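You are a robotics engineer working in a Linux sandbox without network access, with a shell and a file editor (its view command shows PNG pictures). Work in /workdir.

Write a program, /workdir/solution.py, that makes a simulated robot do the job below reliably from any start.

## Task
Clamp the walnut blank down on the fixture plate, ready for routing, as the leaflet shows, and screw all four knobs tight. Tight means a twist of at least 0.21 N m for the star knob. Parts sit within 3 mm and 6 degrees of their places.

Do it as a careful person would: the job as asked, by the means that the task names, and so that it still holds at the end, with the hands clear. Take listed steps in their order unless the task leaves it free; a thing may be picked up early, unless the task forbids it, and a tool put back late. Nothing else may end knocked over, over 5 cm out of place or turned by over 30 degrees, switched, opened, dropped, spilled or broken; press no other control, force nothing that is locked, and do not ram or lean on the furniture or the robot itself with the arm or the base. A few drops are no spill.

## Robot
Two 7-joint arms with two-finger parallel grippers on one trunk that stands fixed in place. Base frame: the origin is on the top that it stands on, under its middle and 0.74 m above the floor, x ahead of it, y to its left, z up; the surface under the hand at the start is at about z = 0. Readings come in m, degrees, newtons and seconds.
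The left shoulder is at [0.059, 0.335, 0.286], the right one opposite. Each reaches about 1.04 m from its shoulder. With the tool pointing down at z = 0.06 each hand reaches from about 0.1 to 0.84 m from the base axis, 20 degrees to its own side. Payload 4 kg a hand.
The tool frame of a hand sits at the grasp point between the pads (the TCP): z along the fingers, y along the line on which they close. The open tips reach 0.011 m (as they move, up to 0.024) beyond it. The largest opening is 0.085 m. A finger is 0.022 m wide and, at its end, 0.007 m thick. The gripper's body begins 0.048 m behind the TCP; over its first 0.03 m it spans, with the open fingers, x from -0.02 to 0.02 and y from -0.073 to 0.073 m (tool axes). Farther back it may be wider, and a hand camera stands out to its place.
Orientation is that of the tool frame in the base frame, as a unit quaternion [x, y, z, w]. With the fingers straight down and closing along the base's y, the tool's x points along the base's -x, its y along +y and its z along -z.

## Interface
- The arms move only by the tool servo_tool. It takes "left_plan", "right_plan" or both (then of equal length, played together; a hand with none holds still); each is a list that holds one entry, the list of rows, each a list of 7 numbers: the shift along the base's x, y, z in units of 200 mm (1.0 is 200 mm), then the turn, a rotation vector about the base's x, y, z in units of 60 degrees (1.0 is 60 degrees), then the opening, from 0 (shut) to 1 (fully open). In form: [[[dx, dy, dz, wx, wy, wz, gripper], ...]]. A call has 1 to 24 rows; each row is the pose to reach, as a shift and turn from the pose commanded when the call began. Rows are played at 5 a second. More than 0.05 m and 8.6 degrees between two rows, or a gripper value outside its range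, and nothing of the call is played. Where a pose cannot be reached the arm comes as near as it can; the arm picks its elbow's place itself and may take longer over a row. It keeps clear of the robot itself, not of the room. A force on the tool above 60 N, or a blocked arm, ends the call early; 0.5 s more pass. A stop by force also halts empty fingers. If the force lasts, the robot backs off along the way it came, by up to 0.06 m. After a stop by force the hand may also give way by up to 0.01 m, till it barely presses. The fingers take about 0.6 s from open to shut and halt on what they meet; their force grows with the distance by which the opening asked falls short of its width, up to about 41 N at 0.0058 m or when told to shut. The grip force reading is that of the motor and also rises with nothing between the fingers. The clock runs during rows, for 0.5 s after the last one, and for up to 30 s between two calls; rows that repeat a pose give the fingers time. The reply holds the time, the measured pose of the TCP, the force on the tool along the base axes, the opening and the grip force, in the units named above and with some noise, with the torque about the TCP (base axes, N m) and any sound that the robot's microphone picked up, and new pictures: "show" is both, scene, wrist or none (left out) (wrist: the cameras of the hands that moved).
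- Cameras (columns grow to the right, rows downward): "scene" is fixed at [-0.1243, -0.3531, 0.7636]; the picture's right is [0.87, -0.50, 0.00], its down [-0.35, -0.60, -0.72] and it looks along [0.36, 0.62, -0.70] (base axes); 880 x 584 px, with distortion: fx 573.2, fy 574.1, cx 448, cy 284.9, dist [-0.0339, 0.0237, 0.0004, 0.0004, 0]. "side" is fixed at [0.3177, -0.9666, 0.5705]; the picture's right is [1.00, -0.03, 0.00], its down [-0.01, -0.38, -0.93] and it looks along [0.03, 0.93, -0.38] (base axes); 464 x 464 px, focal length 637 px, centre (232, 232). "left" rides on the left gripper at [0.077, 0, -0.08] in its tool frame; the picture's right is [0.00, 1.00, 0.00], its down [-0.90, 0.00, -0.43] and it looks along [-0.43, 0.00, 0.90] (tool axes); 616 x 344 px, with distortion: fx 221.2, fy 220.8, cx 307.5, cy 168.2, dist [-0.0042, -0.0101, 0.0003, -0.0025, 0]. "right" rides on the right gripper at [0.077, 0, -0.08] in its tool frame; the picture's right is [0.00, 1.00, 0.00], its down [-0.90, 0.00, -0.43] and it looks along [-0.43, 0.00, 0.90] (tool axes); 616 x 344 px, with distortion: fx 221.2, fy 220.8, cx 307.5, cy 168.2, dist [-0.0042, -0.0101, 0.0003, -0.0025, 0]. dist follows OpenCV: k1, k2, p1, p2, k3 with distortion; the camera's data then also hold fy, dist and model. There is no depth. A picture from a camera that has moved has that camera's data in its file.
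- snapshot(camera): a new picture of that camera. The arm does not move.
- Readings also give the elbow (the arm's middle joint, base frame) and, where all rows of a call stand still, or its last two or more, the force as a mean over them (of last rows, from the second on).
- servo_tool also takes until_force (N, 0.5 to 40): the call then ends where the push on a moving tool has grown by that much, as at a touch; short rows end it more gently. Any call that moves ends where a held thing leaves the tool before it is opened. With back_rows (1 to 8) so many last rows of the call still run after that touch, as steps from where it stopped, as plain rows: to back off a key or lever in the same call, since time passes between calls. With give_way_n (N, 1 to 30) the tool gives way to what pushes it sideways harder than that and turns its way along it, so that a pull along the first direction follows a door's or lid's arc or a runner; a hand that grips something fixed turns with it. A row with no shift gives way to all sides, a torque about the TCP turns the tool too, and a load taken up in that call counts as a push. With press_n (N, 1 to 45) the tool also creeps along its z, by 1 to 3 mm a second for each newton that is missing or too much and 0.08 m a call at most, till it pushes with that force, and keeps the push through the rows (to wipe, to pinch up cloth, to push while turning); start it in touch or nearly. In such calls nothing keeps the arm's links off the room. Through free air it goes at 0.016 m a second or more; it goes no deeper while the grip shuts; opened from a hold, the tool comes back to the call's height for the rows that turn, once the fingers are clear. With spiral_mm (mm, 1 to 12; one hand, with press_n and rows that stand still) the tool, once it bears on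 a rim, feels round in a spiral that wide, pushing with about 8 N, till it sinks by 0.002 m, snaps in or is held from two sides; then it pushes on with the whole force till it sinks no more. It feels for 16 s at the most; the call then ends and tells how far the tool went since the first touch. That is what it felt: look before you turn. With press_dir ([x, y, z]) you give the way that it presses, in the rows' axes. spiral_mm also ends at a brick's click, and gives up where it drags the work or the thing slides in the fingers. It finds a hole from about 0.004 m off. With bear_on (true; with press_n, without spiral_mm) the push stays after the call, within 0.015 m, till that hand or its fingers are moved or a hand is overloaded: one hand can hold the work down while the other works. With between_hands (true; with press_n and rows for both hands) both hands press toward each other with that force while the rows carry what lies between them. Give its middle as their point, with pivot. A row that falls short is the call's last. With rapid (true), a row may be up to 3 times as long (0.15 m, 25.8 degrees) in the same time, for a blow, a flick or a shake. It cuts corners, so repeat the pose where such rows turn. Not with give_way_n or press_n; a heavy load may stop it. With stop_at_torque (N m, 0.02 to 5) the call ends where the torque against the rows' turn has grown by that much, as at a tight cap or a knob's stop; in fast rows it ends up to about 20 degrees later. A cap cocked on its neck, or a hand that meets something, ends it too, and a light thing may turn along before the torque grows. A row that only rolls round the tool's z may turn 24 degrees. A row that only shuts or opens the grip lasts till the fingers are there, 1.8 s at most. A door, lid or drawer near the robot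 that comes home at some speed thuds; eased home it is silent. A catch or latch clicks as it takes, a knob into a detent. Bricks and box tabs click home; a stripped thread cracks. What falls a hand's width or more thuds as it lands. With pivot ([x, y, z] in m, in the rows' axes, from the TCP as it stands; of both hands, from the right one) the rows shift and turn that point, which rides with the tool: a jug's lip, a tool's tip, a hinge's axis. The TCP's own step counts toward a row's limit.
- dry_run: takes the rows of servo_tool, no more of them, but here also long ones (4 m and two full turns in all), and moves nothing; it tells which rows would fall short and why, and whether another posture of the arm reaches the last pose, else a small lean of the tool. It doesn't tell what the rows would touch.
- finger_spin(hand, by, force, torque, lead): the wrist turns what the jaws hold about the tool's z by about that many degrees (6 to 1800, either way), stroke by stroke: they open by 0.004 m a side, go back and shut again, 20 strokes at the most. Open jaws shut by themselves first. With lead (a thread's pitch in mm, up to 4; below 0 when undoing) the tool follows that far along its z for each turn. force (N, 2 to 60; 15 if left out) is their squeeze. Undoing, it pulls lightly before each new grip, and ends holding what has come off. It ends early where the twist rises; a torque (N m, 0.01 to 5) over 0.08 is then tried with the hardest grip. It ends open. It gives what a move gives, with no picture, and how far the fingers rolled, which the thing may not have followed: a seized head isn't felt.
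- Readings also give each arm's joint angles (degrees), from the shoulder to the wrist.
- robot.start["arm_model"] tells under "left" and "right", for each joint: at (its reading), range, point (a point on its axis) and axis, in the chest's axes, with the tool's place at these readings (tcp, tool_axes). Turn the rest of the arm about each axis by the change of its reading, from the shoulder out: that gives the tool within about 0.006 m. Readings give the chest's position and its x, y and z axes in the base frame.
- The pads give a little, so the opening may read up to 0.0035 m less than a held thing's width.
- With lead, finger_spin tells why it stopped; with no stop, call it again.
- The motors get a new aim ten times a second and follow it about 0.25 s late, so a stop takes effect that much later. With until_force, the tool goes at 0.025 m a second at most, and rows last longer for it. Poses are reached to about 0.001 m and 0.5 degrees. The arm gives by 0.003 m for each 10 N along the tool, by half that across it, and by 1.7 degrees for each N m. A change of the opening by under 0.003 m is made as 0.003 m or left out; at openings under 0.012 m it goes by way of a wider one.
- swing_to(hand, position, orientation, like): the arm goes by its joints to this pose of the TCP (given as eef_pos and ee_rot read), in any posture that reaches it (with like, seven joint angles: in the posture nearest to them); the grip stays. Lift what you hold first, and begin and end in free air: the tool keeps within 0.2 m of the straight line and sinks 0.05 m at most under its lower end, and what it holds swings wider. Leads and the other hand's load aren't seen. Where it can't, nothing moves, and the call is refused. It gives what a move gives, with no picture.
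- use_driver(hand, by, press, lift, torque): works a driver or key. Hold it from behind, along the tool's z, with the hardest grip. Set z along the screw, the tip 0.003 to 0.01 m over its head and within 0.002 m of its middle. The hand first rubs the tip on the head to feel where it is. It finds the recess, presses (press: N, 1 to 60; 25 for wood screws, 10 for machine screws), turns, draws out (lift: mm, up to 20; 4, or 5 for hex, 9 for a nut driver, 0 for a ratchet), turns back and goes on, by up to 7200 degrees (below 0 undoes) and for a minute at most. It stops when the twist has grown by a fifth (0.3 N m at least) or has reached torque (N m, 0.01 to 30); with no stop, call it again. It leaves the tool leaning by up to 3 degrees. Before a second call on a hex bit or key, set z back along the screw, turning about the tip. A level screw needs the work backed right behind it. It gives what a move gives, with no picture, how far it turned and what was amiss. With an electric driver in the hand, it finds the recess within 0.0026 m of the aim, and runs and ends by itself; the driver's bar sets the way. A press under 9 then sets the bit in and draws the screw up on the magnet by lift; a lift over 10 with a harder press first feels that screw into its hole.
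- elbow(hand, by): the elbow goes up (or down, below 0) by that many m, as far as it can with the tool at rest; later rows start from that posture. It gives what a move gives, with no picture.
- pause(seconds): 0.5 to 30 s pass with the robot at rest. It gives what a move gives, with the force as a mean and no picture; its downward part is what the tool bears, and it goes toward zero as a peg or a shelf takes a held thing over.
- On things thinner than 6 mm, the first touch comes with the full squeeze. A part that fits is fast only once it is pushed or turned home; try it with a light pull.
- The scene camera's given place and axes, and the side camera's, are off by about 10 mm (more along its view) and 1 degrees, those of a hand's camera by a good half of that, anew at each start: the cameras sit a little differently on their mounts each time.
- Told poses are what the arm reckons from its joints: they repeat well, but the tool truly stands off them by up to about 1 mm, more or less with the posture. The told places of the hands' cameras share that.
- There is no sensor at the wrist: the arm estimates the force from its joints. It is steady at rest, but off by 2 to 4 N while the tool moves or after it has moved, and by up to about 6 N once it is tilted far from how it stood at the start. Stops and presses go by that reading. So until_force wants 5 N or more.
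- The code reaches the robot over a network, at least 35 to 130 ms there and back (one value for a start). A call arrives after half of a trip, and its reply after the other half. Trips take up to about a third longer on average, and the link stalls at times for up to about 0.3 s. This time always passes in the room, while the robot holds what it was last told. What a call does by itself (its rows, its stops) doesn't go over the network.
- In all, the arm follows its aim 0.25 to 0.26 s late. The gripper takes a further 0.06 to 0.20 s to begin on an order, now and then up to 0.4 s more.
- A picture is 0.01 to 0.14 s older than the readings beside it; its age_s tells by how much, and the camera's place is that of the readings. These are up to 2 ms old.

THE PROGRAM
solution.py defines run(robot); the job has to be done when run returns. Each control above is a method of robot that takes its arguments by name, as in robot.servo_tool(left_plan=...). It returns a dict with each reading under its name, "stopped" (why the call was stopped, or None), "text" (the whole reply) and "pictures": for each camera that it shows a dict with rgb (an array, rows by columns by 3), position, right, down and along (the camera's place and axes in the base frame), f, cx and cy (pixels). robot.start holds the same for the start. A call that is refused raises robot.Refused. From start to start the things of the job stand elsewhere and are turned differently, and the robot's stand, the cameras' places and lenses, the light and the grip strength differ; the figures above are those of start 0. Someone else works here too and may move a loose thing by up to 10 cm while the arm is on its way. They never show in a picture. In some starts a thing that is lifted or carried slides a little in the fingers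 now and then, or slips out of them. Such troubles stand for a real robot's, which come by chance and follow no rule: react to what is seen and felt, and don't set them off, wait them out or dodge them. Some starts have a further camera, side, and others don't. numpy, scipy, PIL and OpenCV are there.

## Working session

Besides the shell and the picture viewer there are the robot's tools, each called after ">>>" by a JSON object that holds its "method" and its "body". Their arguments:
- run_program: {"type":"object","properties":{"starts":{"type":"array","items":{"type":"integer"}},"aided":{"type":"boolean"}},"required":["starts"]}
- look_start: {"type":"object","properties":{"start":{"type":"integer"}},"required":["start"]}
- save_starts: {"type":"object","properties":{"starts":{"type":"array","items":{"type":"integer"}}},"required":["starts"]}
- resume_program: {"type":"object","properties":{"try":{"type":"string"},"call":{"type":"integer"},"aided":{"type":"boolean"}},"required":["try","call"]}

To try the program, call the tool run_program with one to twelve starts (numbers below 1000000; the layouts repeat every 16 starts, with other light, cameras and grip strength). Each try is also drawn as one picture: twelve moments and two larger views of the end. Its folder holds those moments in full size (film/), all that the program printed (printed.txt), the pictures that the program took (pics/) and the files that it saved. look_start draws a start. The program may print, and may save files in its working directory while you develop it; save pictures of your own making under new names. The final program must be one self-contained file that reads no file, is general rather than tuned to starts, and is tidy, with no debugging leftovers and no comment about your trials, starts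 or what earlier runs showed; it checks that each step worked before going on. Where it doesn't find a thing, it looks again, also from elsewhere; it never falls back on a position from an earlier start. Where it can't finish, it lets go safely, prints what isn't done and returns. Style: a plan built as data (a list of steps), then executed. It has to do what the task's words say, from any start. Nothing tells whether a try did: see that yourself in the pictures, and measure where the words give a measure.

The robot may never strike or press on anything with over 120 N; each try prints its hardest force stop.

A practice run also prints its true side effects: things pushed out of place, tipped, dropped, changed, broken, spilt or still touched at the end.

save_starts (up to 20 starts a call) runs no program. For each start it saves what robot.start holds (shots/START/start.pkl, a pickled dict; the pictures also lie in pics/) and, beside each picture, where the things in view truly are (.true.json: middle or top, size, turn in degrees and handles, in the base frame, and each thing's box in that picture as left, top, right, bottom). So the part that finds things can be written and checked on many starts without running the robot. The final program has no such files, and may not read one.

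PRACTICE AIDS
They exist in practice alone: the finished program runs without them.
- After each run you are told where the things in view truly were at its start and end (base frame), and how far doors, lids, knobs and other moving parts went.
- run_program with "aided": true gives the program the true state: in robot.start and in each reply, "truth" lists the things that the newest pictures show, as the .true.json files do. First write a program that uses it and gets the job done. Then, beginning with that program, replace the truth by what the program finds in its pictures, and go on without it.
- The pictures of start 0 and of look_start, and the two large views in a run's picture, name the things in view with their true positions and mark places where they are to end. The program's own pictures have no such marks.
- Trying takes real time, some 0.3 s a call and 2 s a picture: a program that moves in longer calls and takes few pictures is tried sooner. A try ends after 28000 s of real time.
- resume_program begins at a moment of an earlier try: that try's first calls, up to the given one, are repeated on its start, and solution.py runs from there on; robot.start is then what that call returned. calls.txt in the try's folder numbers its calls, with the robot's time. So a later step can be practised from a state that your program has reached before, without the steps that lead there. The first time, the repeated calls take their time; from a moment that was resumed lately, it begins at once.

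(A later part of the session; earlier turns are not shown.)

```bash
cd /workdir && cat src/d_find.py
```

```text
# ---------------------------------------------------------------- finding things

class Grid:
    """Level cells over the bench: rows run along x and columns along y."""

    def __init__(self, pitch, low=(-0.14, -0.85), high=(0.86, 1.2)):
        self.pitch, self.low = pitch, np.array(low)
        self.shape = tuple(np.ceil((np.array(high) - low) / pitch).astype(int))

    def points(self, height):
        cells = np.moveaxis(np.indices(self.shape), 0, -1)
        return np.concatenate([self.place(cells), np.full(self.shape + (1,), height)], -1)

    def place(self, cells):
        return self.low + (np.asarray(cells) + 0.5) * self.pitch

    def cells(self, points):
        cells = np.clip((points[..., :2] - self.low) / self.pitch, 0, np.array(self.shape) - 1).astype(int)
        return cells[..., 0], cells[..., 1]


def find_plate(views):
    """The plate's pose, found by the dark pattern of its pockets and holes, or None."""
    grid, found = Grid(3 * MM), []
    pattern = Grid(3 * MM, (-0.105, -0.105), (0.105, 0.105)).points(0)
    for view in views:
        pixels, inside = view.project(grid.points(PLATE_TOP * MM))
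        shade = np.log(view.image.sum(2) + 30)
        dents = np.clip(cv2.morphologyEx(sample(shade, pixels), cv2.MORPH_BLACKHAT, np.ones((11, 11))), 0, 0.35) * inside
        dents += 0.03 * (np.indices(grid.shape).sum(0) % 2)  # a faint chequer keeps blank areas from matching
        matches = []
        for yaw in np.arange(-90, 90, 6) * DEG:
            x, y = np.abs(pattern @ turn(UP * yaw) / MM).transpose(2, 0, 1)[:2]
            dark = (np.abs(x - POCKET_X) < 10.6) & (np.abs(y - STUD_Y) < 20.6) | (np.hypot(x, y - PIN_Y) < 6.2)
            match = cv2.matchTemplate(dents.astype(np.float32), dark.astype(np.float32), cv2.TM_CCOEFF_NORMED)
            cell = np.unravel_index(np.argmax(match), match.shape)
            matches.append((match[cell], flat_pose(*grid.place(np.add(cell, (len(dark) - 1) / 2)), yaw=yaw)))
        match, start = max(matches, key=lambda item: item[0])
        if match > 0.35:
            seen = sight_plate(view, start, 0.006, np.arange(-4, 5, 2) * DEG)
            sight = seen.pose[:3, 3] - view.camera[:3, 3]
            found.append((seen.support * seen.visible, shifted(seen.pose, -sight * seen.pose[2, 3] / sight[2])))
    score, plate = max(found, key=lambda item: item[0], default=(0, None))
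    return level(plate) if score > 0.55 else None


def tints(view):
    """Redness, blueness and brightness (logarithms) of each pixel against those of the bench's wood."""
    red, green, blue = np.log(view.image + 8).transpose(2, 0, 1)
    red, blue = red - green, blue - green
    warmth = red - blue
    wood = (warmth >= min(0.6 * np.percentile(warmth, 85), warmth.max())) & ~view.covered(view.fingers, 3)
    wood &= green > np.median(green[wood]) - 0.5
    small = [cv2.resize(a, None, fx=1 / 8, fy=1 / 8, interpolation=cv2.INTER_AREA)
             for a in (wood * green, wood.astype(np.float32))]
    light, weight = (cv2.GaussianBlur(a, (0, 0), 3) for a in small)
    light = cv2.resize((light + 0.02 * np.median(green[wood])) / (weight + 0.02), tuple(view.size))
    return red - np.median(red[wood]), blue - np.median(blue[wood]), green - light


def ramp(values, low, high):
    return np.clip((values - low) / (high - low), 0, 1).astype(np.float32)


def colour_map(view, kind):
    """How well each pixel's colour suits that kind of thing, from 0 to 1."""
    red, blue, light = tints(view)
    grey = blue - red
    if kind == "strap":
        return ramp(grey, 0.85, 1.25)
    if kind == "knob":
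        return ramp(grey, 0.25, 0.42) * ramp(grey, 1.1, 0.9) * ramp(light, 0.1, -0.2) * ramp(red + blue, -0.12, -0.03)
    if kind == "pin":
        return ramp(grey, 0.25, 0.45) * ramp(grey, 1.2, 1.0) * ramp(red + blue, -0.15, -0.05)
    if kind == "holder":
        return ramp(red + blue, -0.04, -0.14) * ramp(red, -0.22, -0.32) * ramp(grey, 1.2, 1.0)
    if kind == "blank":
        return ramp(red + blue, 0.04, 0.13) * ramp(grey, 0.3, 0.15) * ramp(light, 0.05, -0.1)
    width = 0.1 * view.focal[0] / view.camera[2, 3]
    small = cv2.resize(view.rgb[..., 2], None, fx=15 / width, fy=15 / width, interpolation=cv2.INTER_AREA)
    around = cv2.resize(cv2.medianBlur(small, 15), tuple(view.size)).astype(np.float32)
    paler = ramp(np.log((view.image[..., 2] + 8) / (around + 8)), 0.08, 0.28)
    return paler * ramp(grey, 0.02, 0.16) * ramp(grey, 0.75, 0.55)


def mosaic(views, maps, grid, height, blockers=()):
    """The mean of the views' maps over the cells of a level, and how many views see each cell."""
    points, total, count = grid.points(height), 0.0, 0.0
    for view, values in zip(views, maps):
        pixels, inside = view.project(points)
        hidden = view.covered(view.robot + list(blockers), 1).astype(np.float32)
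        seen = inside & (sample(hidden, pixels) < 0.5)
        total, count = total + seen * sample(values, pixels), count + seen
    return (total / np.maximum(count, 1)).astype(np.float32), count


def peaks(values, apart, least, most):
    """Up to most cells of the highest values above least, at least apart cells from each other."""
    values, found = values.copy(), []
    while len(found) < most and values.max() > least:
        found.append(np.unravel_index(np.argmax(values), values.shape))
        cv2.circle(values, (int(found[-1][1]), int(found[-1][0])), round(apart), -1.0, -1)
    return found


@dataclass(eq=False)
class Thing:
    kind: str
    pose: np.ndarray
    score: float = 1.0

    @property
    def shape(self):
        return SHAPES[self.kind]

    @property
    def middle(self):
        return carry(self.pose, self.shape.middle)

    def solids(self):
        return self.shape.at(self.pose)

    def looks(self):
        """The shape by which pictures show it, and that shape's pose."""
        if self.kind != "pin" or abs(self.pose[2, 2]) < 0.9:
            return self.shape, self.pose
        return SHAPES["pin top"], self.pose if self.pose[2, 2] > 0 else self.pose @ SYMMETRIES["pin"][-1]

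    def appear_at(self, frame):
        """Move it so that the shape by which pictures show it stands at frame."""
        self.pose = frame @ inverse(self.looks()[1]) @ self.pose

    def overlaps(self, solids):
        """Whether it reaches well into one of the solids."""
        points = carry(self.pose, self.shape.middle + np.vstack([k * (self.shape.points[::4] - self.shape.middle)
                                                                 for k in (0.2, 0.6)]))
        return any(np.mean(solid.distance(points) < 0) > 0.1 for solid in solids)


def inner_colour(thing, views, blockers=()):
    """How well the pixels inside the thing's outline suit its colour."""
    shape, values = thing.shape, []
    for view in views:
        points = carry(thing.pose, shape.middle + 0.7 * (shape.points[::3] - shape.middle))
        points = points[view.sees(points, blockers) & (points[:, 2] >= thing.middle[2])]
        if len(points):
            values.extend(sample(colour_map(view, thing.kind), view.project(points)[0][None])[0])
    return float(np.mean(values)) if values else 0.0


def best_views(views, middle, radius, blockers=(), most=4):
    """The views that show the place most fully, nearly and squarely, the best first."""
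    ring = middle + circle(0.7 * radius / MM, 0, count=12)
    ranks = [view.sees(ring, blockers).mean() ** 3 * unit(view.camera[:3, 3] - middle)[2]
             / np.linalg.norm(view.camera[:3, 3] - middle) for view in views]
    return [views[k] for k in np.argsort(ranks)[::-1][:most] if ranks[k] > 0.2 * max(ranks)]


# For each kind: the radius of its patch of colour, the reach of the search round it, and the turns to try.
LOOKS = {"strap": (0.014, 0.018, np.arange(0, 360, 10)), "knob": (0.012, 0.009, np.arange(0, 60, 12)),
         "blank": (0.05, 0.03, np.arange(0, 180, 6)), "holder": (0.022, 0.021, np.arange(0, 180, 8)),
         "block": (0.012, 0.012, np.arange(0, 180, 12))}


def find_things(kind, views, likely, blockers=(), most=8):
    """Things of that kind which stand upright on the bench, the best first. likely weighs places from 0 to 1."""
    shape, grid, (radius, within, yaws) = SHAPES[kind], Grid(3 * MM), LOOKS[kind]
    height = 0.85 * shape.corners[:, 2].max()
    colour, _ = mosaic(views, [colour_map(view, kind) for view in views], grid, height, blockers)
    colour *= likely(grid.points(height)) > 0
    heat = cv2.GaussianBlur(colour, (0, 0), 0.6 * radius / grid.pitch)
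    heat -= 0.7 * cv2.GaussianBlur(colour, (0, 0), 2.5 * radius / grid.pitch)
    found = []
    for cell in peaks(heat * likely(grid.points(height)), (shape.radius + 0.006) / grid.pitch, 0.1, most):
        start = flat_pose(*(grid.place(cell) - shape.middle[:2]))
        good = best_views(views, carry(start, shape.middle), shape.radius, blockers)
        if good:
            for tried in (yaws, np.array([-4, 0, 4])):
                _, start = search(shape, start, good[0], within, tried * DEG, colour_map(good[0], kind))
            found.append(judge(kind, start, good, blockers))
            found[-1].score *= float(likely(found[-1].middle))
    return sorted(found, key=lambda thing: -thing.score)


def judge(kind, start, views, blockers=()):
    """The thing fitted to the views, scored by its edges and its colour. A strap is tried both ways round."""
    shape, middle = SHAPES[kind], carry(start, SHAPES[kind].middle)
    starts = [start] + [pose(middle, turn(UP * np.pi)) @ shifted(start, -middle)] * (kind == "strap")
    seen = max((fit(shape, start, views, LYING, None, blockers, (3, 2, 1.5, 1.5)) for start in starts),
               key=lambda seen: seen.support)
    thing = Thing(kind, raised(seen.pose, middle[2] - carry(seen.pose, shape.middle)[2]))
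    thing.score = seen.support * min(1.0, 0.3 + inner_colour(thing, views, blockers)) * min(1.0, 0.4 + seen.visible)
    return thing


class Patches:
    """Where a view shows the colour of a kind of part, leaving out the robot and known solids of like colour."""

    def __init__(self, view, kind, known):
        colour = colour_map(view, kind)
        if kind == "knob":
            colour = np.maximum(colour, ramp(tints(view)[1], -0.3, -0.45))     # its brass boss
        masks = [view.covered([solid], 2) for solid in known]
        self.view, self.heeded = view, ~view.covered(view.robot, 3)
        for mask in masks:
            self.heeded &= ~(mask & (colour[mask].sum() > 0.3 * mask.sum()))
        self.colour = cv2.morphologyEx(colour, cv2.MORPH_OPEN, np.ones((3, 3))) * self.heeded

    def rays(self, radius):
        """Directions from the camera to the patches that are of a size for a part of that radius."""
        _, _, stats, centres = cv2.connectedComponentsWithStats((self.colour > 0.5).astype(np.uint8))
        rays = self.view.on_level(centres, 0.0) - self.view.camera[:3, 3]
        sizes = np.sqrt(stats[:, cv2.CC_STAT_AREA]) * np.linalg.norm(rays, axis=1) / self.view.focal[0]
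        return unit(rays[(sizes > 0.22 * radius) & (sizes < 4 * radius)])

    def overlap(self, shape, frames, centre, radius):
        """For each pose, the share that the shape's silhouette and the colour round centre have in common."""
        view, middle = self.view, self.view.project(centre)[0]
        scale = 22 * np.linalg.norm(view.project(centre + radius * view.camera[:3, 0])[0] - middle) ** -1
        window = middle + (np.moveaxis(np.indices((64, 64))[::-1], 0, -1) - 32) / scale
        colour, heeded = (sample(a.astype(np.float32), window) for a in (self.colour, self.heeded))
        outlines = [view.project(solid.corners @ frames[:, :3, :3].transpose(0, 2, 1) + frames[:, None, :3, 3])[0]
                    for solid in shape.solids]
        outlines = [(outline - middle) * scale + 32 for outline in outlines]
        outlines = [(4 * (a - 0.5 * np.sign(a - a.mean(1, keepdims=True)))).round().astype(np.int32) for a in outlines]
        sums, layers = [], np.dstack([colour, heeded]).reshape(-1, 2)
        for hulls in zip(*outlines):
            mask = np.zeros((64, 64), np.float32)
            for hull in hulls:
                cv2.fillConvexPoly(mask, cv2.convexHull(hull), 1, shift=2)
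            sums.append(mask.reshape(-1) @ layers)
        both, inside = np.transpose(sums)
        return both / (inside + colour.sum() - both + 5)


def crossings(patches, radius):
    """Points at which rays to patches in two views meet, those that all the views bear out best first."""
    points = []
    for one, two in itertools.combinations(patches, 2):
        start, end = one.view.camera[:3, 3], two.view.camera[:3, 3]
        for a, b in itertools.product(one.rays(radius), two.rays(radius)):
            s, t = np.linalg.lstsq(np.c_[a, -b], end - start, rcond=None)[0]
            if np.linalg.norm(start + s * a - end - t * b) < 0.35 * radius and a @ b < 0.99:
                points.append((start + s * a + end + t * b) / 2)
    points = np.array([point for point in points if -0.005 < point[2] < 0.1]).reshape(-1, 3)
    if not len(points):
        return points
    colours = np.array([sample(cv2.GaussianBlur(each.colour, (0, 0), 4), each.view.project(points)[0][None])[0]
                        for each in patches])
    seen = np.array([each.view.sees(points) for each in patches])
    support = np.sum((colours - 0.35) * seen, 0)
    return points[np.argsort(-support)[:np.sum(support > 0.1)]]


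def silhouettes(kind, centre, floor, patches):
    """Poses of a part about centre whose silhouettes fill the patches: some flat on the floor, some any way round."""
    shape, chance = SHAPES[kind], np.random.default_rng(0)
    centred = pose(-shape.middle)

    def best(frames, keep):
        scores = np.mean([each.overlap(shape, frames.reshape(-1, 4, 4) @ centred, centre, shape.radius) for each in patches], 0)
        ranks = np.argsort(-scores.reshape(frames.shape[:2]))[:, :keep]
        return frames[np.arange(len(frames))[:, None], ranks].reshape(-1, 4, 4)

    def varied(frames, sizes):
        return np.array([[frame] + [pose(frame[:3, 3] + step[:3], turn(step[3:]) @ frame[:3, :3])
                                    for step in chance.normal(size=(24, 6)) * sizes] for frame in frames])

    tumbled = Rotation.from_quat(chance.normal(size=(2500, 4))).as_matrix()
    tumbled = best(np.array([[pose(centre, rotation) for rotation in tumbled]]), 32)
    flat = best(np.array([[pose((*centre[:2], floor)) @ yaw @ rest @ inverse(centred) for yaw in quarter]
                          for rest in RESTS[kind] for quarter in np.split(np.array(turns(48)), 4)]), 1)
    for size in (1.0, 0.5, 0.25):
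        tumbled = best(varied(tumbled, size * np.r_[[0.1 * shape.radius] * 3, [6 * DEG] * 3]), 1)
        flat = best(varied(flat, size * np.r_[[0.1 * shape.radius] * 2, 0, 0, 0, 3 * DEG]), 1)
    flipped = [frame @ pose(rotation=turn(axis * np.pi)) for frame in best(tumbled[None], 5) for axis in np.eye(3)]
    return flat @ centred, np.concatenate([tumbled, flipped, best(flat[None], 4)]) @ centred


def fallen_at(kind, centre, patches, solids):
    """The part that best explains the patches round centre. A flat rest is favoured, and hanging in the air is not."""
    shape, things = SHAPES[kind], []
    spans = [solid.crossing(centre * [1, 1, 0], UP) for solid in solids]
    floor = max([0.0] + [top for bottom, top in spans if bottom < top < centre[2] + 0.003])
    flat, tumbled = silhouettes(kind, centre, floor, patches)
    starts = [(frame, spread(4, 4, 0.5, 0.2, 0.2, 5), 1.15) for frame in flat]
    starts += [(frame, spread(4, 4, 4, 5, 5, 5), 1.0) for frame in tumbled]
    starts += [(pose(centre - UP * 0.05), spread(3, 3, 3, 0.1, 0.1, 0.1), 1.15)] * int(kind == "pin" and centre[2] > 0.042)
    for frame, loose, favour in starts:
        thing = Thing(kind, frame)
        look, start = thing.looks()
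        reaches = (8, 6) * (kind == "blank") + (4, 3, 2, 1.5)
        seen = fit(look, start, [each.view for each in patches], loose, None, (), reaches)
        thing.appear_at(seen.pose)
        overlap = np.mean([each.overlap(look, seen.pose[None], centre, shape.radius) for each in patches])
        points = carry(thing.pose, shape.points)
        aloft = min([abs(points[:, 2].min())] + [max(solid.distance(points).min(), 0) for solid in solids])
        thing.score = favour * seen.support * overlap ** 0.7 / (1 + (aloft / 0.008) ** 2)
        thing.why = (seen.support, overlap, aloft * 1000, favour)  # DEV
        if min(solid.distance(thing.middle) for solid in solids) > 0:
            things.append(thing)
    return max(things, key=lambda thing: thing.score, default=None)


def find_fallen(kind, views, likely, known):
    """A part of that kind, lying any way round on anything, as two or more views show it best; or None."""
    solids = [solid for thing in known for solid in thing.solids()]
    alike = [solid for thing in known if thing.kind == kind for solid in thing.solids()]
    patches, found, tried = [Patches(view, kind, solids) for view in views], [], []
    for centre in sorted(crossings(patches, SHAPES[kind].radius), key=lambda centre: -likely(centre).round(1)):
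        seeing = [each for each in patches if each.view.sees(centre[None])[0]]
        apart = [np.linalg.norm(centre - other) - 0.008 for other in tried] + [solid.distance(centre) for solid in alike]
        if len(tried) < 5 and len(seeing) > 1 and likely(centre) and min(apart, default=1) > 0.005:
            tried.append(centre)
            found.append(fallen_at(kind, centre, seeing, solids))
            note("     candidate", kind, centre * 1000, found[-1] and (round(found[-1].score, 2), np.array(found[-1].why)))  # DEV
    return max(filter(None, found), key=lambda thing: thing.score * likely(thing.middle), default=None)
```

```bash
cd /workdir && cat src/e_room.py src/f_arms.py src/g_grasps.py
```

```text
# ---------------------------------------------------------------- the surroundings

def wood_map(view):
    """How much each pixel looks like the bare bench, from 0 to 1. Glare counts as bench."""
    red, blue, light = tints(view)
    yellow = cv2.morphologyEx(blue, cv2.MORPH_BLACKHAT, np.ones((9, 9)))
    wood = ramp(blue - red, 0.42, 0.28) * ramp(np.abs(red + blue), 0.32, 0.22) * ramp(light, -1.3, -0.9)
    glare = ramp(view.image[..., 0], 235, 250) * ramp(view.image[..., 1] - view.image[..., 2], 15, 30)
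    return np.maximum(wood, glare) * ramp(yellow, 0.35, 0.2)


def find_walls(views, plate, blockers=()):
    """The x of the wall behind the bench and the y of the one to its left: there the wood gives way to grey."""
    grid = Grid(5 * MM)
    greys = [np.clip(tints(view)[1] - tints(view)[0], -0.3, 0.6) for view in views]
    grey, seen = mosaic(views, greys, grid, 0.0, blockers)
    offsets = grid.points(0)[..., :2] - plate[:2, 3]
    useful = (seen > 0) & (grid.points(0)[..., 0] > 0) & (offsets[..., 1] > -0.45)
    walls = []
    for axis in (0, 1):
        shade, known, offset = (np.moveaxis(a, axis, 0) for a in (grey, useful, offsets[..., axis]))
        both = known[4:] & known[:-4]
        rise = np.sum(np.clip(shade[4:] - shade[:-4], -0.3, 0.3) * both, 1) / (both.sum(1) + 20)
        rise = np.convolve(rise * (offset[2:-2, 0] > 0.15), np.ones(3) / 3, "same")
        last = np.flatnonzero(known.sum(1) > 20).max(initial=0)
        walls.append(plate[axis, 3] + offset[np.argmax(rise) + 2 if rise.max() > 0.08 else last, 0])
    return np.array(walls)


def find_leaflet(views, plate):
    """The pose of the leaflet that stands by the plate, found by its footprint, or None."""
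    grid = Grid(5 * MM)
    bare, seen = mosaic(views, [wood_map(view) for view in views], grid, 0.0)
    signed = ((1 - 2 * bare) * (seen > 0)).astype(np.float32)
    pattern, matches = Grid(5 * MM, (-0.2675, -0.2675), (0.2675, 0.2675)).points(0), []
    near = np.linalg.norm(grid.points(0) - plate[:3, 3], axis=2) < 0.3
    for yaw in np.arange(-30, 31, 2) * DEG:
        x, y = (pattern @ turn(UP * yaw) / MM).transpose(2, 0, 1)[:2]
        y, foot = np.abs(y), (0 < x) & (x < 25)
        sheet, front = foot & (y < 211), (-25 < x) & (x < 0) & (y < 211)
        rim, beside = sheet & (y > 181), foot & (211 < y) & (y < 241)
        kernel = sheet / sheet.sum() - front / front.sum() + 0.5 * (rim / rim.sum() - beside / beside.sum())
        match = cv2.filter2D(signed, -1, kernel.astype(np.float32) / 3) * near
        cell = np.unravel_index(np.argmax(match), match.shape)
        matches.append((match[cell], flat_pose(*grid.place(cell), yaw=yaw)))
    match, start = max(matches, key=lambda item: item[0])
    if match < 0.35:
        return None
    return fit(SHAPES["leaflet"], start, views, spread(8, 8, 1, 0.2, 0.2, 1.5), start, reaches=(5, 3, 2)).pose


class Clutter:
    """Whatever else stands on the bench: the space that hides the wood in two views and shows it in none."""

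    LEVELS = np.arange(0.008, 0.2, 0.012)

    def __init__(self):
        self.grid = Grid(6 * MM)
        self.votes = np.zeros((len(self.LEVELS),) + self.grid.shape + (2,), np.float32)

    def add(self, view, known, walls):
        pixels = np.moveaxis(np.indices(view.rgb.shape[:2])[::-1], 0, -1)
        ground = view.on_level(pixels, 0.0).reshape(pixels.shape[:2] + (3,))
        on_bench = (ground[..., 0] > -0.03) & np.all(ground[..., :2] < walls - 0.015, 2)
        wood, telling = wood_map(view), ~view.covered(view.robot, 5)
        clear = cv2.erode(((wood > 0.6) & telling).astype(np.uint8), np.ones((3, 3)))
        blocked = (wood < 0.4) & telling & on_bench & ~view.covered(known, 4)
        verdict = np.dstack([clear, cv2.dilate(blocked.astype(np.uint8), np.ones((3, 3)))]).astype(np.float32)
        for votes, height in zip(self.votes, self.LEVELS):
            pixels, inside = view.project(self.grid.points(height))
            votes += sample(verdict, pixels, cv2.INTER_NEAREST) * inside[..., None]

    def heights(self, grid):
        filled = (self.votes[..., 0] == 0) & (self.votes[..., 1] >= 2)
        tops = np.where(filled, self.LEVELS[:, None, None] + 0.01, -1.0).max(0).astype(np.float32)
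        tops = np.maximum(np.minimum(tops, 0.03), cv2.morphologyEx(tops, cv2.MORPH_OPEN, np.ones((3, 3))))
        return tops[self.grid.cells(grid.points(0))]


class Space:
    """Height maps of what a hand must keep clear of, widened by several margins."""

    GRID = Grid(2 * MM)
    MARGINS = (0, 2, 6, 12, 20)                 # millimetres round the known solids
    CLUTTER_MARGINS = (4, 16, 0, -8)            # the clutter is mapped somewhat larger than it is
    PENALTIES = (np.inf, 8, 3, 1.5, 0.7, 25, 3, 30, 60)     # for coming within each of these margins
    SILL_HEIGHT, SILL_DEPTH = 0.26, 0.055

    def __init__(self, solids, clutter, walls):
        self.walls = walls
        tops = np.full(self.GRID.shape, -1.0, np.float32)
        for solid in solids:
            (x0, x1), (y0, y1) = self.GRID.cells(np.array([solid.corners.min(0) - 0.002, solid.corners.max(0) + 0.002]))
            cells = np.moveaxis(np.mgrid[x0:x1 + 1, y0:y1 + 1], 0, -1)
            starts = np.concatenate([self.GRID.place(cells), np.zeros(cells.shape[:2] + (1,))], -1)
            enter, leave = solid.crossing(starts, UP, 0.5 * MM)
            tops[x0:x1 + 1, y0:y1 + 1] = np.maximum(tops[x0:x1 + 1, y0:y1 + 1], np.where(enter < leave, leave, -1.0))
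        layers = [(tops, margin) for margin in self.MARGINS] + [(clutter, margin) for margin in self.CLUTTER_MARGINS]
        self.tops = np.dstack([cv2.morphologyEx(top, cv2.MORPH_DILATE if margin > 0 else cv2.MORPH_ERODE,
                                                cv2.getStructuringElement(cv2.MORPH_ELLIPSE, (abs(margin) + 1,) * 2))
                               for top, margin in layers])

    def to_walls(self, points):
        back = self.walls[0] - self.SILL_DEPTH * (points[..., 2] > self.SILL_HEIGHT)
        return np.minimum(back - points[..., 0], self.walls[1] - points[..., 1])

    def overlaps(self, tools, points, lift=0.0):
        """For each tool pose that carries the points: their depth in each map, least height and distance to a wall."""
        depths, lows, walls = [], [], []
        for some in np.array_split(tools, 1 + len(tools) // 200):
            world = (points @ some[:, :3, :3].transpose(0, 2, 1) + some[:, None, :3, 3]).astype(np.float32)
            depths.append((self.tops[self.GRID.cells(world)] - world[..., 2:]).max(1))
            lows.append(world[..., 2].min(1))
            walls.append(self.to_walls(world + UP * lift).min(1))
        return np.concatenate(depths), np.concatenate(lows), np.concatenate(walls)

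    def cost(self, tools, points):
        depths, lows, walls = self.overlaps(np.reshape(tools, (-1, 4, 4)), points, lift=0.13)
        cost = np.where(depths > -0.3 * MM, self.PENALTIES, 0).sum(1) + 6 * ramp(walls, 0.025, 0.0)
        beside_a_column = depths[:, 2] > 0.12
        return np.where((lows > 1.2 * MM) & (walls > 0.004) & ~beside_a_column, cost, np.inf)


# ---------------------------------------------------------------- the arms

class Arms:
    """Readings, pictures and moves of the two arms."""

    def __init__(self, robot):
        self.robot, self.reading = robot, robot.start
        chest = np.array(robot.start["chest position"])
        self.chains = {hand: Chain(robot.start["arm_model"][hand], chest) for hand in HANDS}
        self.mounts = {hand: np.zeros(6) for hand in HANDS}
        self.opening = dict.fromkeys(HANDS, OPEN)
        self.held = None    # the gap of the fingers while they carry a part

    def tool(self, hand):
        return pose(self.reading[f"{hand}_eef_pos"], Rotation.from_quat(self.reading[f"{hand}_ee_rot"]).as_matrix())

    def joints(self, hand):
        return np.radians(self.reading[f"{hand}_joint angles"])

    def gap(self, hand):
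        return float(np.clip(self.reading[f"{hand}_finger_gap"], 0, OPEN))

    def call(self, control, **arguments):
        try:
            self.reading = getattr(self.robot, control)(**arguments)
        except self.robot.Refused as refusal:
            raise Trouble(f"{control} was refused: {refusal}") from None
        trace(self, control, arguments)  # DEV
        return self.reading["stopped"]

    def view(self, hand):
        """The hand's picture in the latest reply."""
        solids = []
        for side in HANDS:
            links = self.chains[side].links(self.joints(side))[0]
            solids += [rod(links[k], links[k + 1], ARM_RADIUS) for k in range(3 if side == hand else 4)]
            if side != hand:
                solids += [solid.at(self.tool(side)) for solid in finger_solids(OPEN) + [PALM] + HOUSINGS[:4]]
        picture = self.reading["pictures"].get(hand) or self.robot.snapshot(camera=hand)["pictures"][hand]
        return View(picture, hand, self.tool(hand), self.gap(hand), self.mounts, solids)

    def rows(self, hand, tools, base):
        rows = [[*(tool[:3, 3] - base[:3, 3]) / 0.2, *turn_vector(tool[:3, :3] @ base[:3, :3].T) / (60 * DEG),
                 self.opening[hand] / OPEN] for tool in tools]
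        return {f"{hand}_plan": [np.array(rows).tolist()]}

    def can_reach(self, hand, tool):
        trace(self, "dry_run", self.rows(hand, [tool], self.tool(hand)))  # DEV
        return "fall short" not in self.robot.dry_run(**self.rows(hand, [tool], self.tool(hand)))["text"]

    def settle(self, hand, tool):
        """Work off what is left between the tool's reading and the pose."""
        for _ in range(3):
            if np.linalg.norm((self.tool(hand) - tool)[:2, 3]) > 0.35 * MM:
                self.play(hand, [tool] * 2)
                note("    settle", (self.tool(hand) - tool)[:3, 3] * 1000)  # DEV

    def play(self, hand, tools, look=False, **options):
        """Play one row for each tool pose. Returns why the arm stopped early, or None."""
        tools, base = list(tools), self.tool(hand)
        while tools:
            some, tools = tools[:22], tools[22:]
            stopped = self.call("servo_tool", show="wrist" if look and not tools else "none",
                                **self.rows(hand, some, base), **options)
            if self.held and self.gap(hand) < self.held - 6 * MM:
                self.held = None
                raise Trouble("the part slipped out of the fingers")
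            if "out of reach" in self.reading["text"]:
                raise OutOfReach(f"the {hand} arm fell short")
            if stopped:
                return stopped
            base = some[-1]
        return None

    def move(self, hand, path, stride=0.04, rest=0, **options):
        """Follow the path in rows of at most stride, and stand still for rest rows at its end."""
        tools = spaced([self.tool(hand)] + list(path), stride, 7.8 * DEG)
        return self.play(hand, tools + tools[-1:] * rest, **options)

    def travel(self, hand, path, stride=0.04, **options):
        """Follow the path through free air."""
        if self.move(hand, path, stride, **options):
            raise Trouble(f"the {hand} arm was stopped: {self.reading['stopped']}")

    def look(self, hand, path=(), stride=0.04):
        """Follow the path through free air and take a picture at its end."""
        self.travel(hand, list(path) or [self.tool(hand)], stride, rest=1, look=True)
        return self.view(hand)

    def set_opening(self, hand, opening):
        self.opening[hand] = min(opening, OPEN)
        self.play(hand, [self.tool(hand)] * 2)

    def upright(self, hand):
        """The joint angles that give the tool's present pose with the elbow upright."""
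        return self.chains[hand].solve(self.tool(hand))[0][0]

    def swing(self, hand, tool):
        """Go to the pose by the joints, into the posture with the elbow upright."""
        joints = self.chains[hand].solve(tool)[0][0]
        if self.call("swing_to", hand=hand, position=tool[:3, 3].tolist(), like=np.degrees(joints).tolist(),
                     orientation=Rotation.from_matrix(tool[:3, :3]).as_quat().tolist()):
            raise Trouble(f"the {hand} arm was stopped: {self.reading['stopped']}")


def spaced(path, stride, swivel):
    """Poses along the path, after its first, at even steps of at most stride and swivel."""
    steps = [(b[:3, 3] - a[:3, 3], turn_vector(b[:3, :3] @ a[:3, :3].T)) for a, b in zip(path, path[1:])]
    marks = np.cumsum([0] + [max(np.linalg.norm(shift) / stride, np.linalg.norm(spin) / swivel, 1e-9)
                             for shift, spin in steps])
    poses = []
    for mark in np.linspace(0, marks[-1], int(marks[-1]) + 2)[1:]:
        k = min(np.searchsorted(marks, mark), len(steps)) - 1
        share = (mark - marks[k]) / (marks[k + 1] - marks[k])
        poses.append(pose(path[k][:3, 3] + share * steps[k][0], turn(share * steps[k][1]) @ path[k][:3, :3]))
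    return poses


# ---------------------------------------------------------------- grasps, rests and places

def surface_points(solid, spacing, grow):
    """Points on the faces of a body of the hand that can meet something, moved outward by grow."""
    hull, points = ConvexHull(solid.corners), []
    for triangle, plane in zip(solid.corners[hull.simplices], hull.equations):
        if plane[2] > -0.5:
            count = int(np.linalg.norm(triangle - np.roll(triangle, 1, 0), axis=1).max() / spacing) + 1
            weights = [(i, j, count - i - j) for i in range(count + 1) for j in range(count + 1 - i)]
            points.append(np.array(weights) / count @ triangle + grow * plane[:3])
    points = np.vstack(points)
    points = points[np.unique((points / spacing).round(), axis=0, return_index=True)[1]]
    return np.vstack([points, solid.corners + grow * unit(solid.corners - solid.middle)])


@functools.lru_cache(maxsize=None)
def hand_points(*gaps):
    """Points on the hand in the tool's frame, with the fingers at each of the gaps (whole millimetres)."""
    points = [surface_points(solid, 16 * MM, 4 * MM) for solid in [PALM] + HOUSINGS]
    for gap in gaps:
        for k, solid in enumerate(finger_solids(gap * MM)):
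            points.append(surface_points(solid, 5.5 * MM, 0) if k % 4 == 0 else surface_points(solid, 11 * MM, 2 * MM))
    return np.vstack(points)


X, Y = np.eye(3)[:2]


def turns(count):
    return [flat_pose(0, 0, 0, 2 * np.pi * k / count) for k in range(count)]


def overturned(frames, height):
    return frames + [frame @ pose((0, 0, height * MM), turn(X * np.pi)) for frame in frames]


# The turns after which a part looks the same.
SYMMETRIES = {"pin": overturned(turns(16), 50), "blank": overturned(turns(2), BLANK_HEIGHT), "block": turns(2),
              "strap": turns(1), "knob": turns(6)}


def resting(kind, tipped):
    """The part's pose when it rests on a level top with its middle over the origin, tipped by a turn in degrees."""
    rotation = turn(np.array(tipped) * DEG)
    middle = rotation @ SHAPES[kind].middle
    return pose((-middle[0], -middle[1], -(SHAPES[kind].corners @ rotation[2]).min()), rotation)


RESTS = {kind: [resting(kind, tipped) for tipped in [(0, 0, 0)] + others] for kind, others in {
    "pin": [(0, 90, 0)], "blank": [], "block": [(90, 0, 0), (0, 90, 0), (180, 0, 0)],
    "strap": [(180, 0, 0), (90, 0, 0), (-90, 0, 0)], "knob": [(180, 0, 0), (90, 0, 0), (64, 0, 0)]}.items()}


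@dataclass(eq=False)
class Grasp:
    tool: np.ndarray    # the tool's pose in the part's frame
    width: float
    cost: float
    square: bool        # the fingers come straight down the middle of the upright part


# For each kind, in millimetres: closing direction, width, two corners of the gripped face, how far the
# tips go past the point that the pads centre on, and such points with their costs.
PINCHES = {
    "pin": [(Y, 12, (-1, 0, 0), (1, 0, 50), 10, {(0, 0, 40): 0})],
    "blank": [(Y, 56, (-70, 0, 0), (70, 0, 19), 5.5, {(x, 0, 9.5): abs(x) / 10 for x in (0, 20, -20, 45, -45)})],
    "block": [(X, 40, (0, -10, 2), (0, 10, 33), 6, {(0, y, 20): abs(y) / 2 for y in (0, 7, -7)}),
              (Y, 20, (-20, 0, 0), (20, 0, 26), 5, {(x, 0, 17): 1 + abs(x) / 4 for x in (0, 10, -10)})],
    "strap": [(side * Y, 24, (-44, 0, 0), (22, 0, 12), 3.5, {(-2, 0, 6): 0, (10, 0, 6): 2, (-16, 0, 6): 1, (-30, 0, 6): 3})
              for side in (1, -1)]
             + [(side * X, 75, (-6.5, -12, 0), (-6.5, 12, 4), 2.4, {(-6.5, y, 4): 6 + abs(y) / 4 for y in (0, 5, -5, 9, -9)})
                for side in (1, -1)],
    "knob": [(Y, 30, (-9, 0, 13), (9, 0, 25), 8, {(x, 0, 19): abs(x) / 2 for x in (0, 6, -6)}),
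             (X, 33, (0, -2, 13), (0, 2, 25), 8, {(0, 0, 19): 6})],
}


@functools.lru_cache(maxsize=None)
def grasps_of(kind):
    """Grasps from all round each closing line, costed by how little of the face the pads cover."""
    grasps = []
    for closing, width, low, high, deepest, centres in PINCHES[kind]:
        face = np.array(list(itertools.product(*(np.linspace(a, b, int(2 * (b - a)) + 1) for a, b in zip(low, high)))))
        whole = None
        for (centre, cost), angle in itertools.product(centres.items(), range(0, 360, 15)):
            along = turn(closing * angle * DEG) @ -UP
            axes = np.c_[np.cross(closing, along), closing, along]
            x, _, z = ((face - centre) @ axes).T
            depths = set()
            for rest in RESTS[kind] + [RESTS[kind][0] @ symmetry for symmetry in SYMMETRIES[kind][-1:]]:
                sideways, askew, down = -rest[2, :3] @ axes
                if down > 0.6 and abs(askew) < 0.1:
                    limit = (carry(rest, np.array(centre) * MM)[2] / MM - 11 * abs(sideways) - 1.6) / down
                    depths |= {round(min(limit, deepest) - less, 1) for less in (0, 3, 6)}
            for depth in sorted(depths, reverse=True):
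                covered = np.sum((np.abs(x) <= 11) & (z <= depth) & (z > depth - 30))
                whole = whole or covered
                if covered > 0.2 * whole and z.min() > depth - 62:
                    origin = np.array(centre) * MM + along * (depth * MM - tip_reach(width * MM))
                    shallow = 9 * max(1 - covered / whole, 0) ** 2 + 0.2 * (deepest - depth)
                    grasps.append(Grasp(pose(origin, axes), width * MM, cost + shallow, angle == 0 and cost == 0))
    return grasps


@dataclass(eq=False)
class Slot:
    kind: str
    pose: np.ndarray    # in the plate's frame
    entry: float        # how far above its seat the part first meets something
    thing: object = None


def slots():
    def at(kind, x, y, z, degrees, entry):
        return Slot(kind, flat_pose(x * MM, y * MM, z * MM, degrees * DEG), entry * MM)

    clamp_level = PLATE_TOP + BLANK_HEIGHT
    knob_level = clamp_level + STRAP_HEIGHT
    return ([at("pin", 0, j * PIN_Y, PLATE_TOP - PIN_DEPTH, 0, PIN_DEPTH) for j in (1, -1)]
            + [at("blank", 0, 0, PLATE_TOP, 90, 50 - PIN_DEPTH)]
            + [at("block", i * POCKET_X, j * STUD_Y, PLATE_TOP - POCKET_DEPTH, 90, POCKET_DEPTH) for i, j in CORNERS]
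            + [at("strap", i * STUD_X, j * STUD_Y, clamp_level, 90 + 90 * i, STUD_TOP - clamp_level) for i, j in CORNERS]
            + [at("knob", i * STUD_X, j * STUD_Y, knob_level, 0, STUD_TOP - knob_level) for i, j in CORNERS])
```

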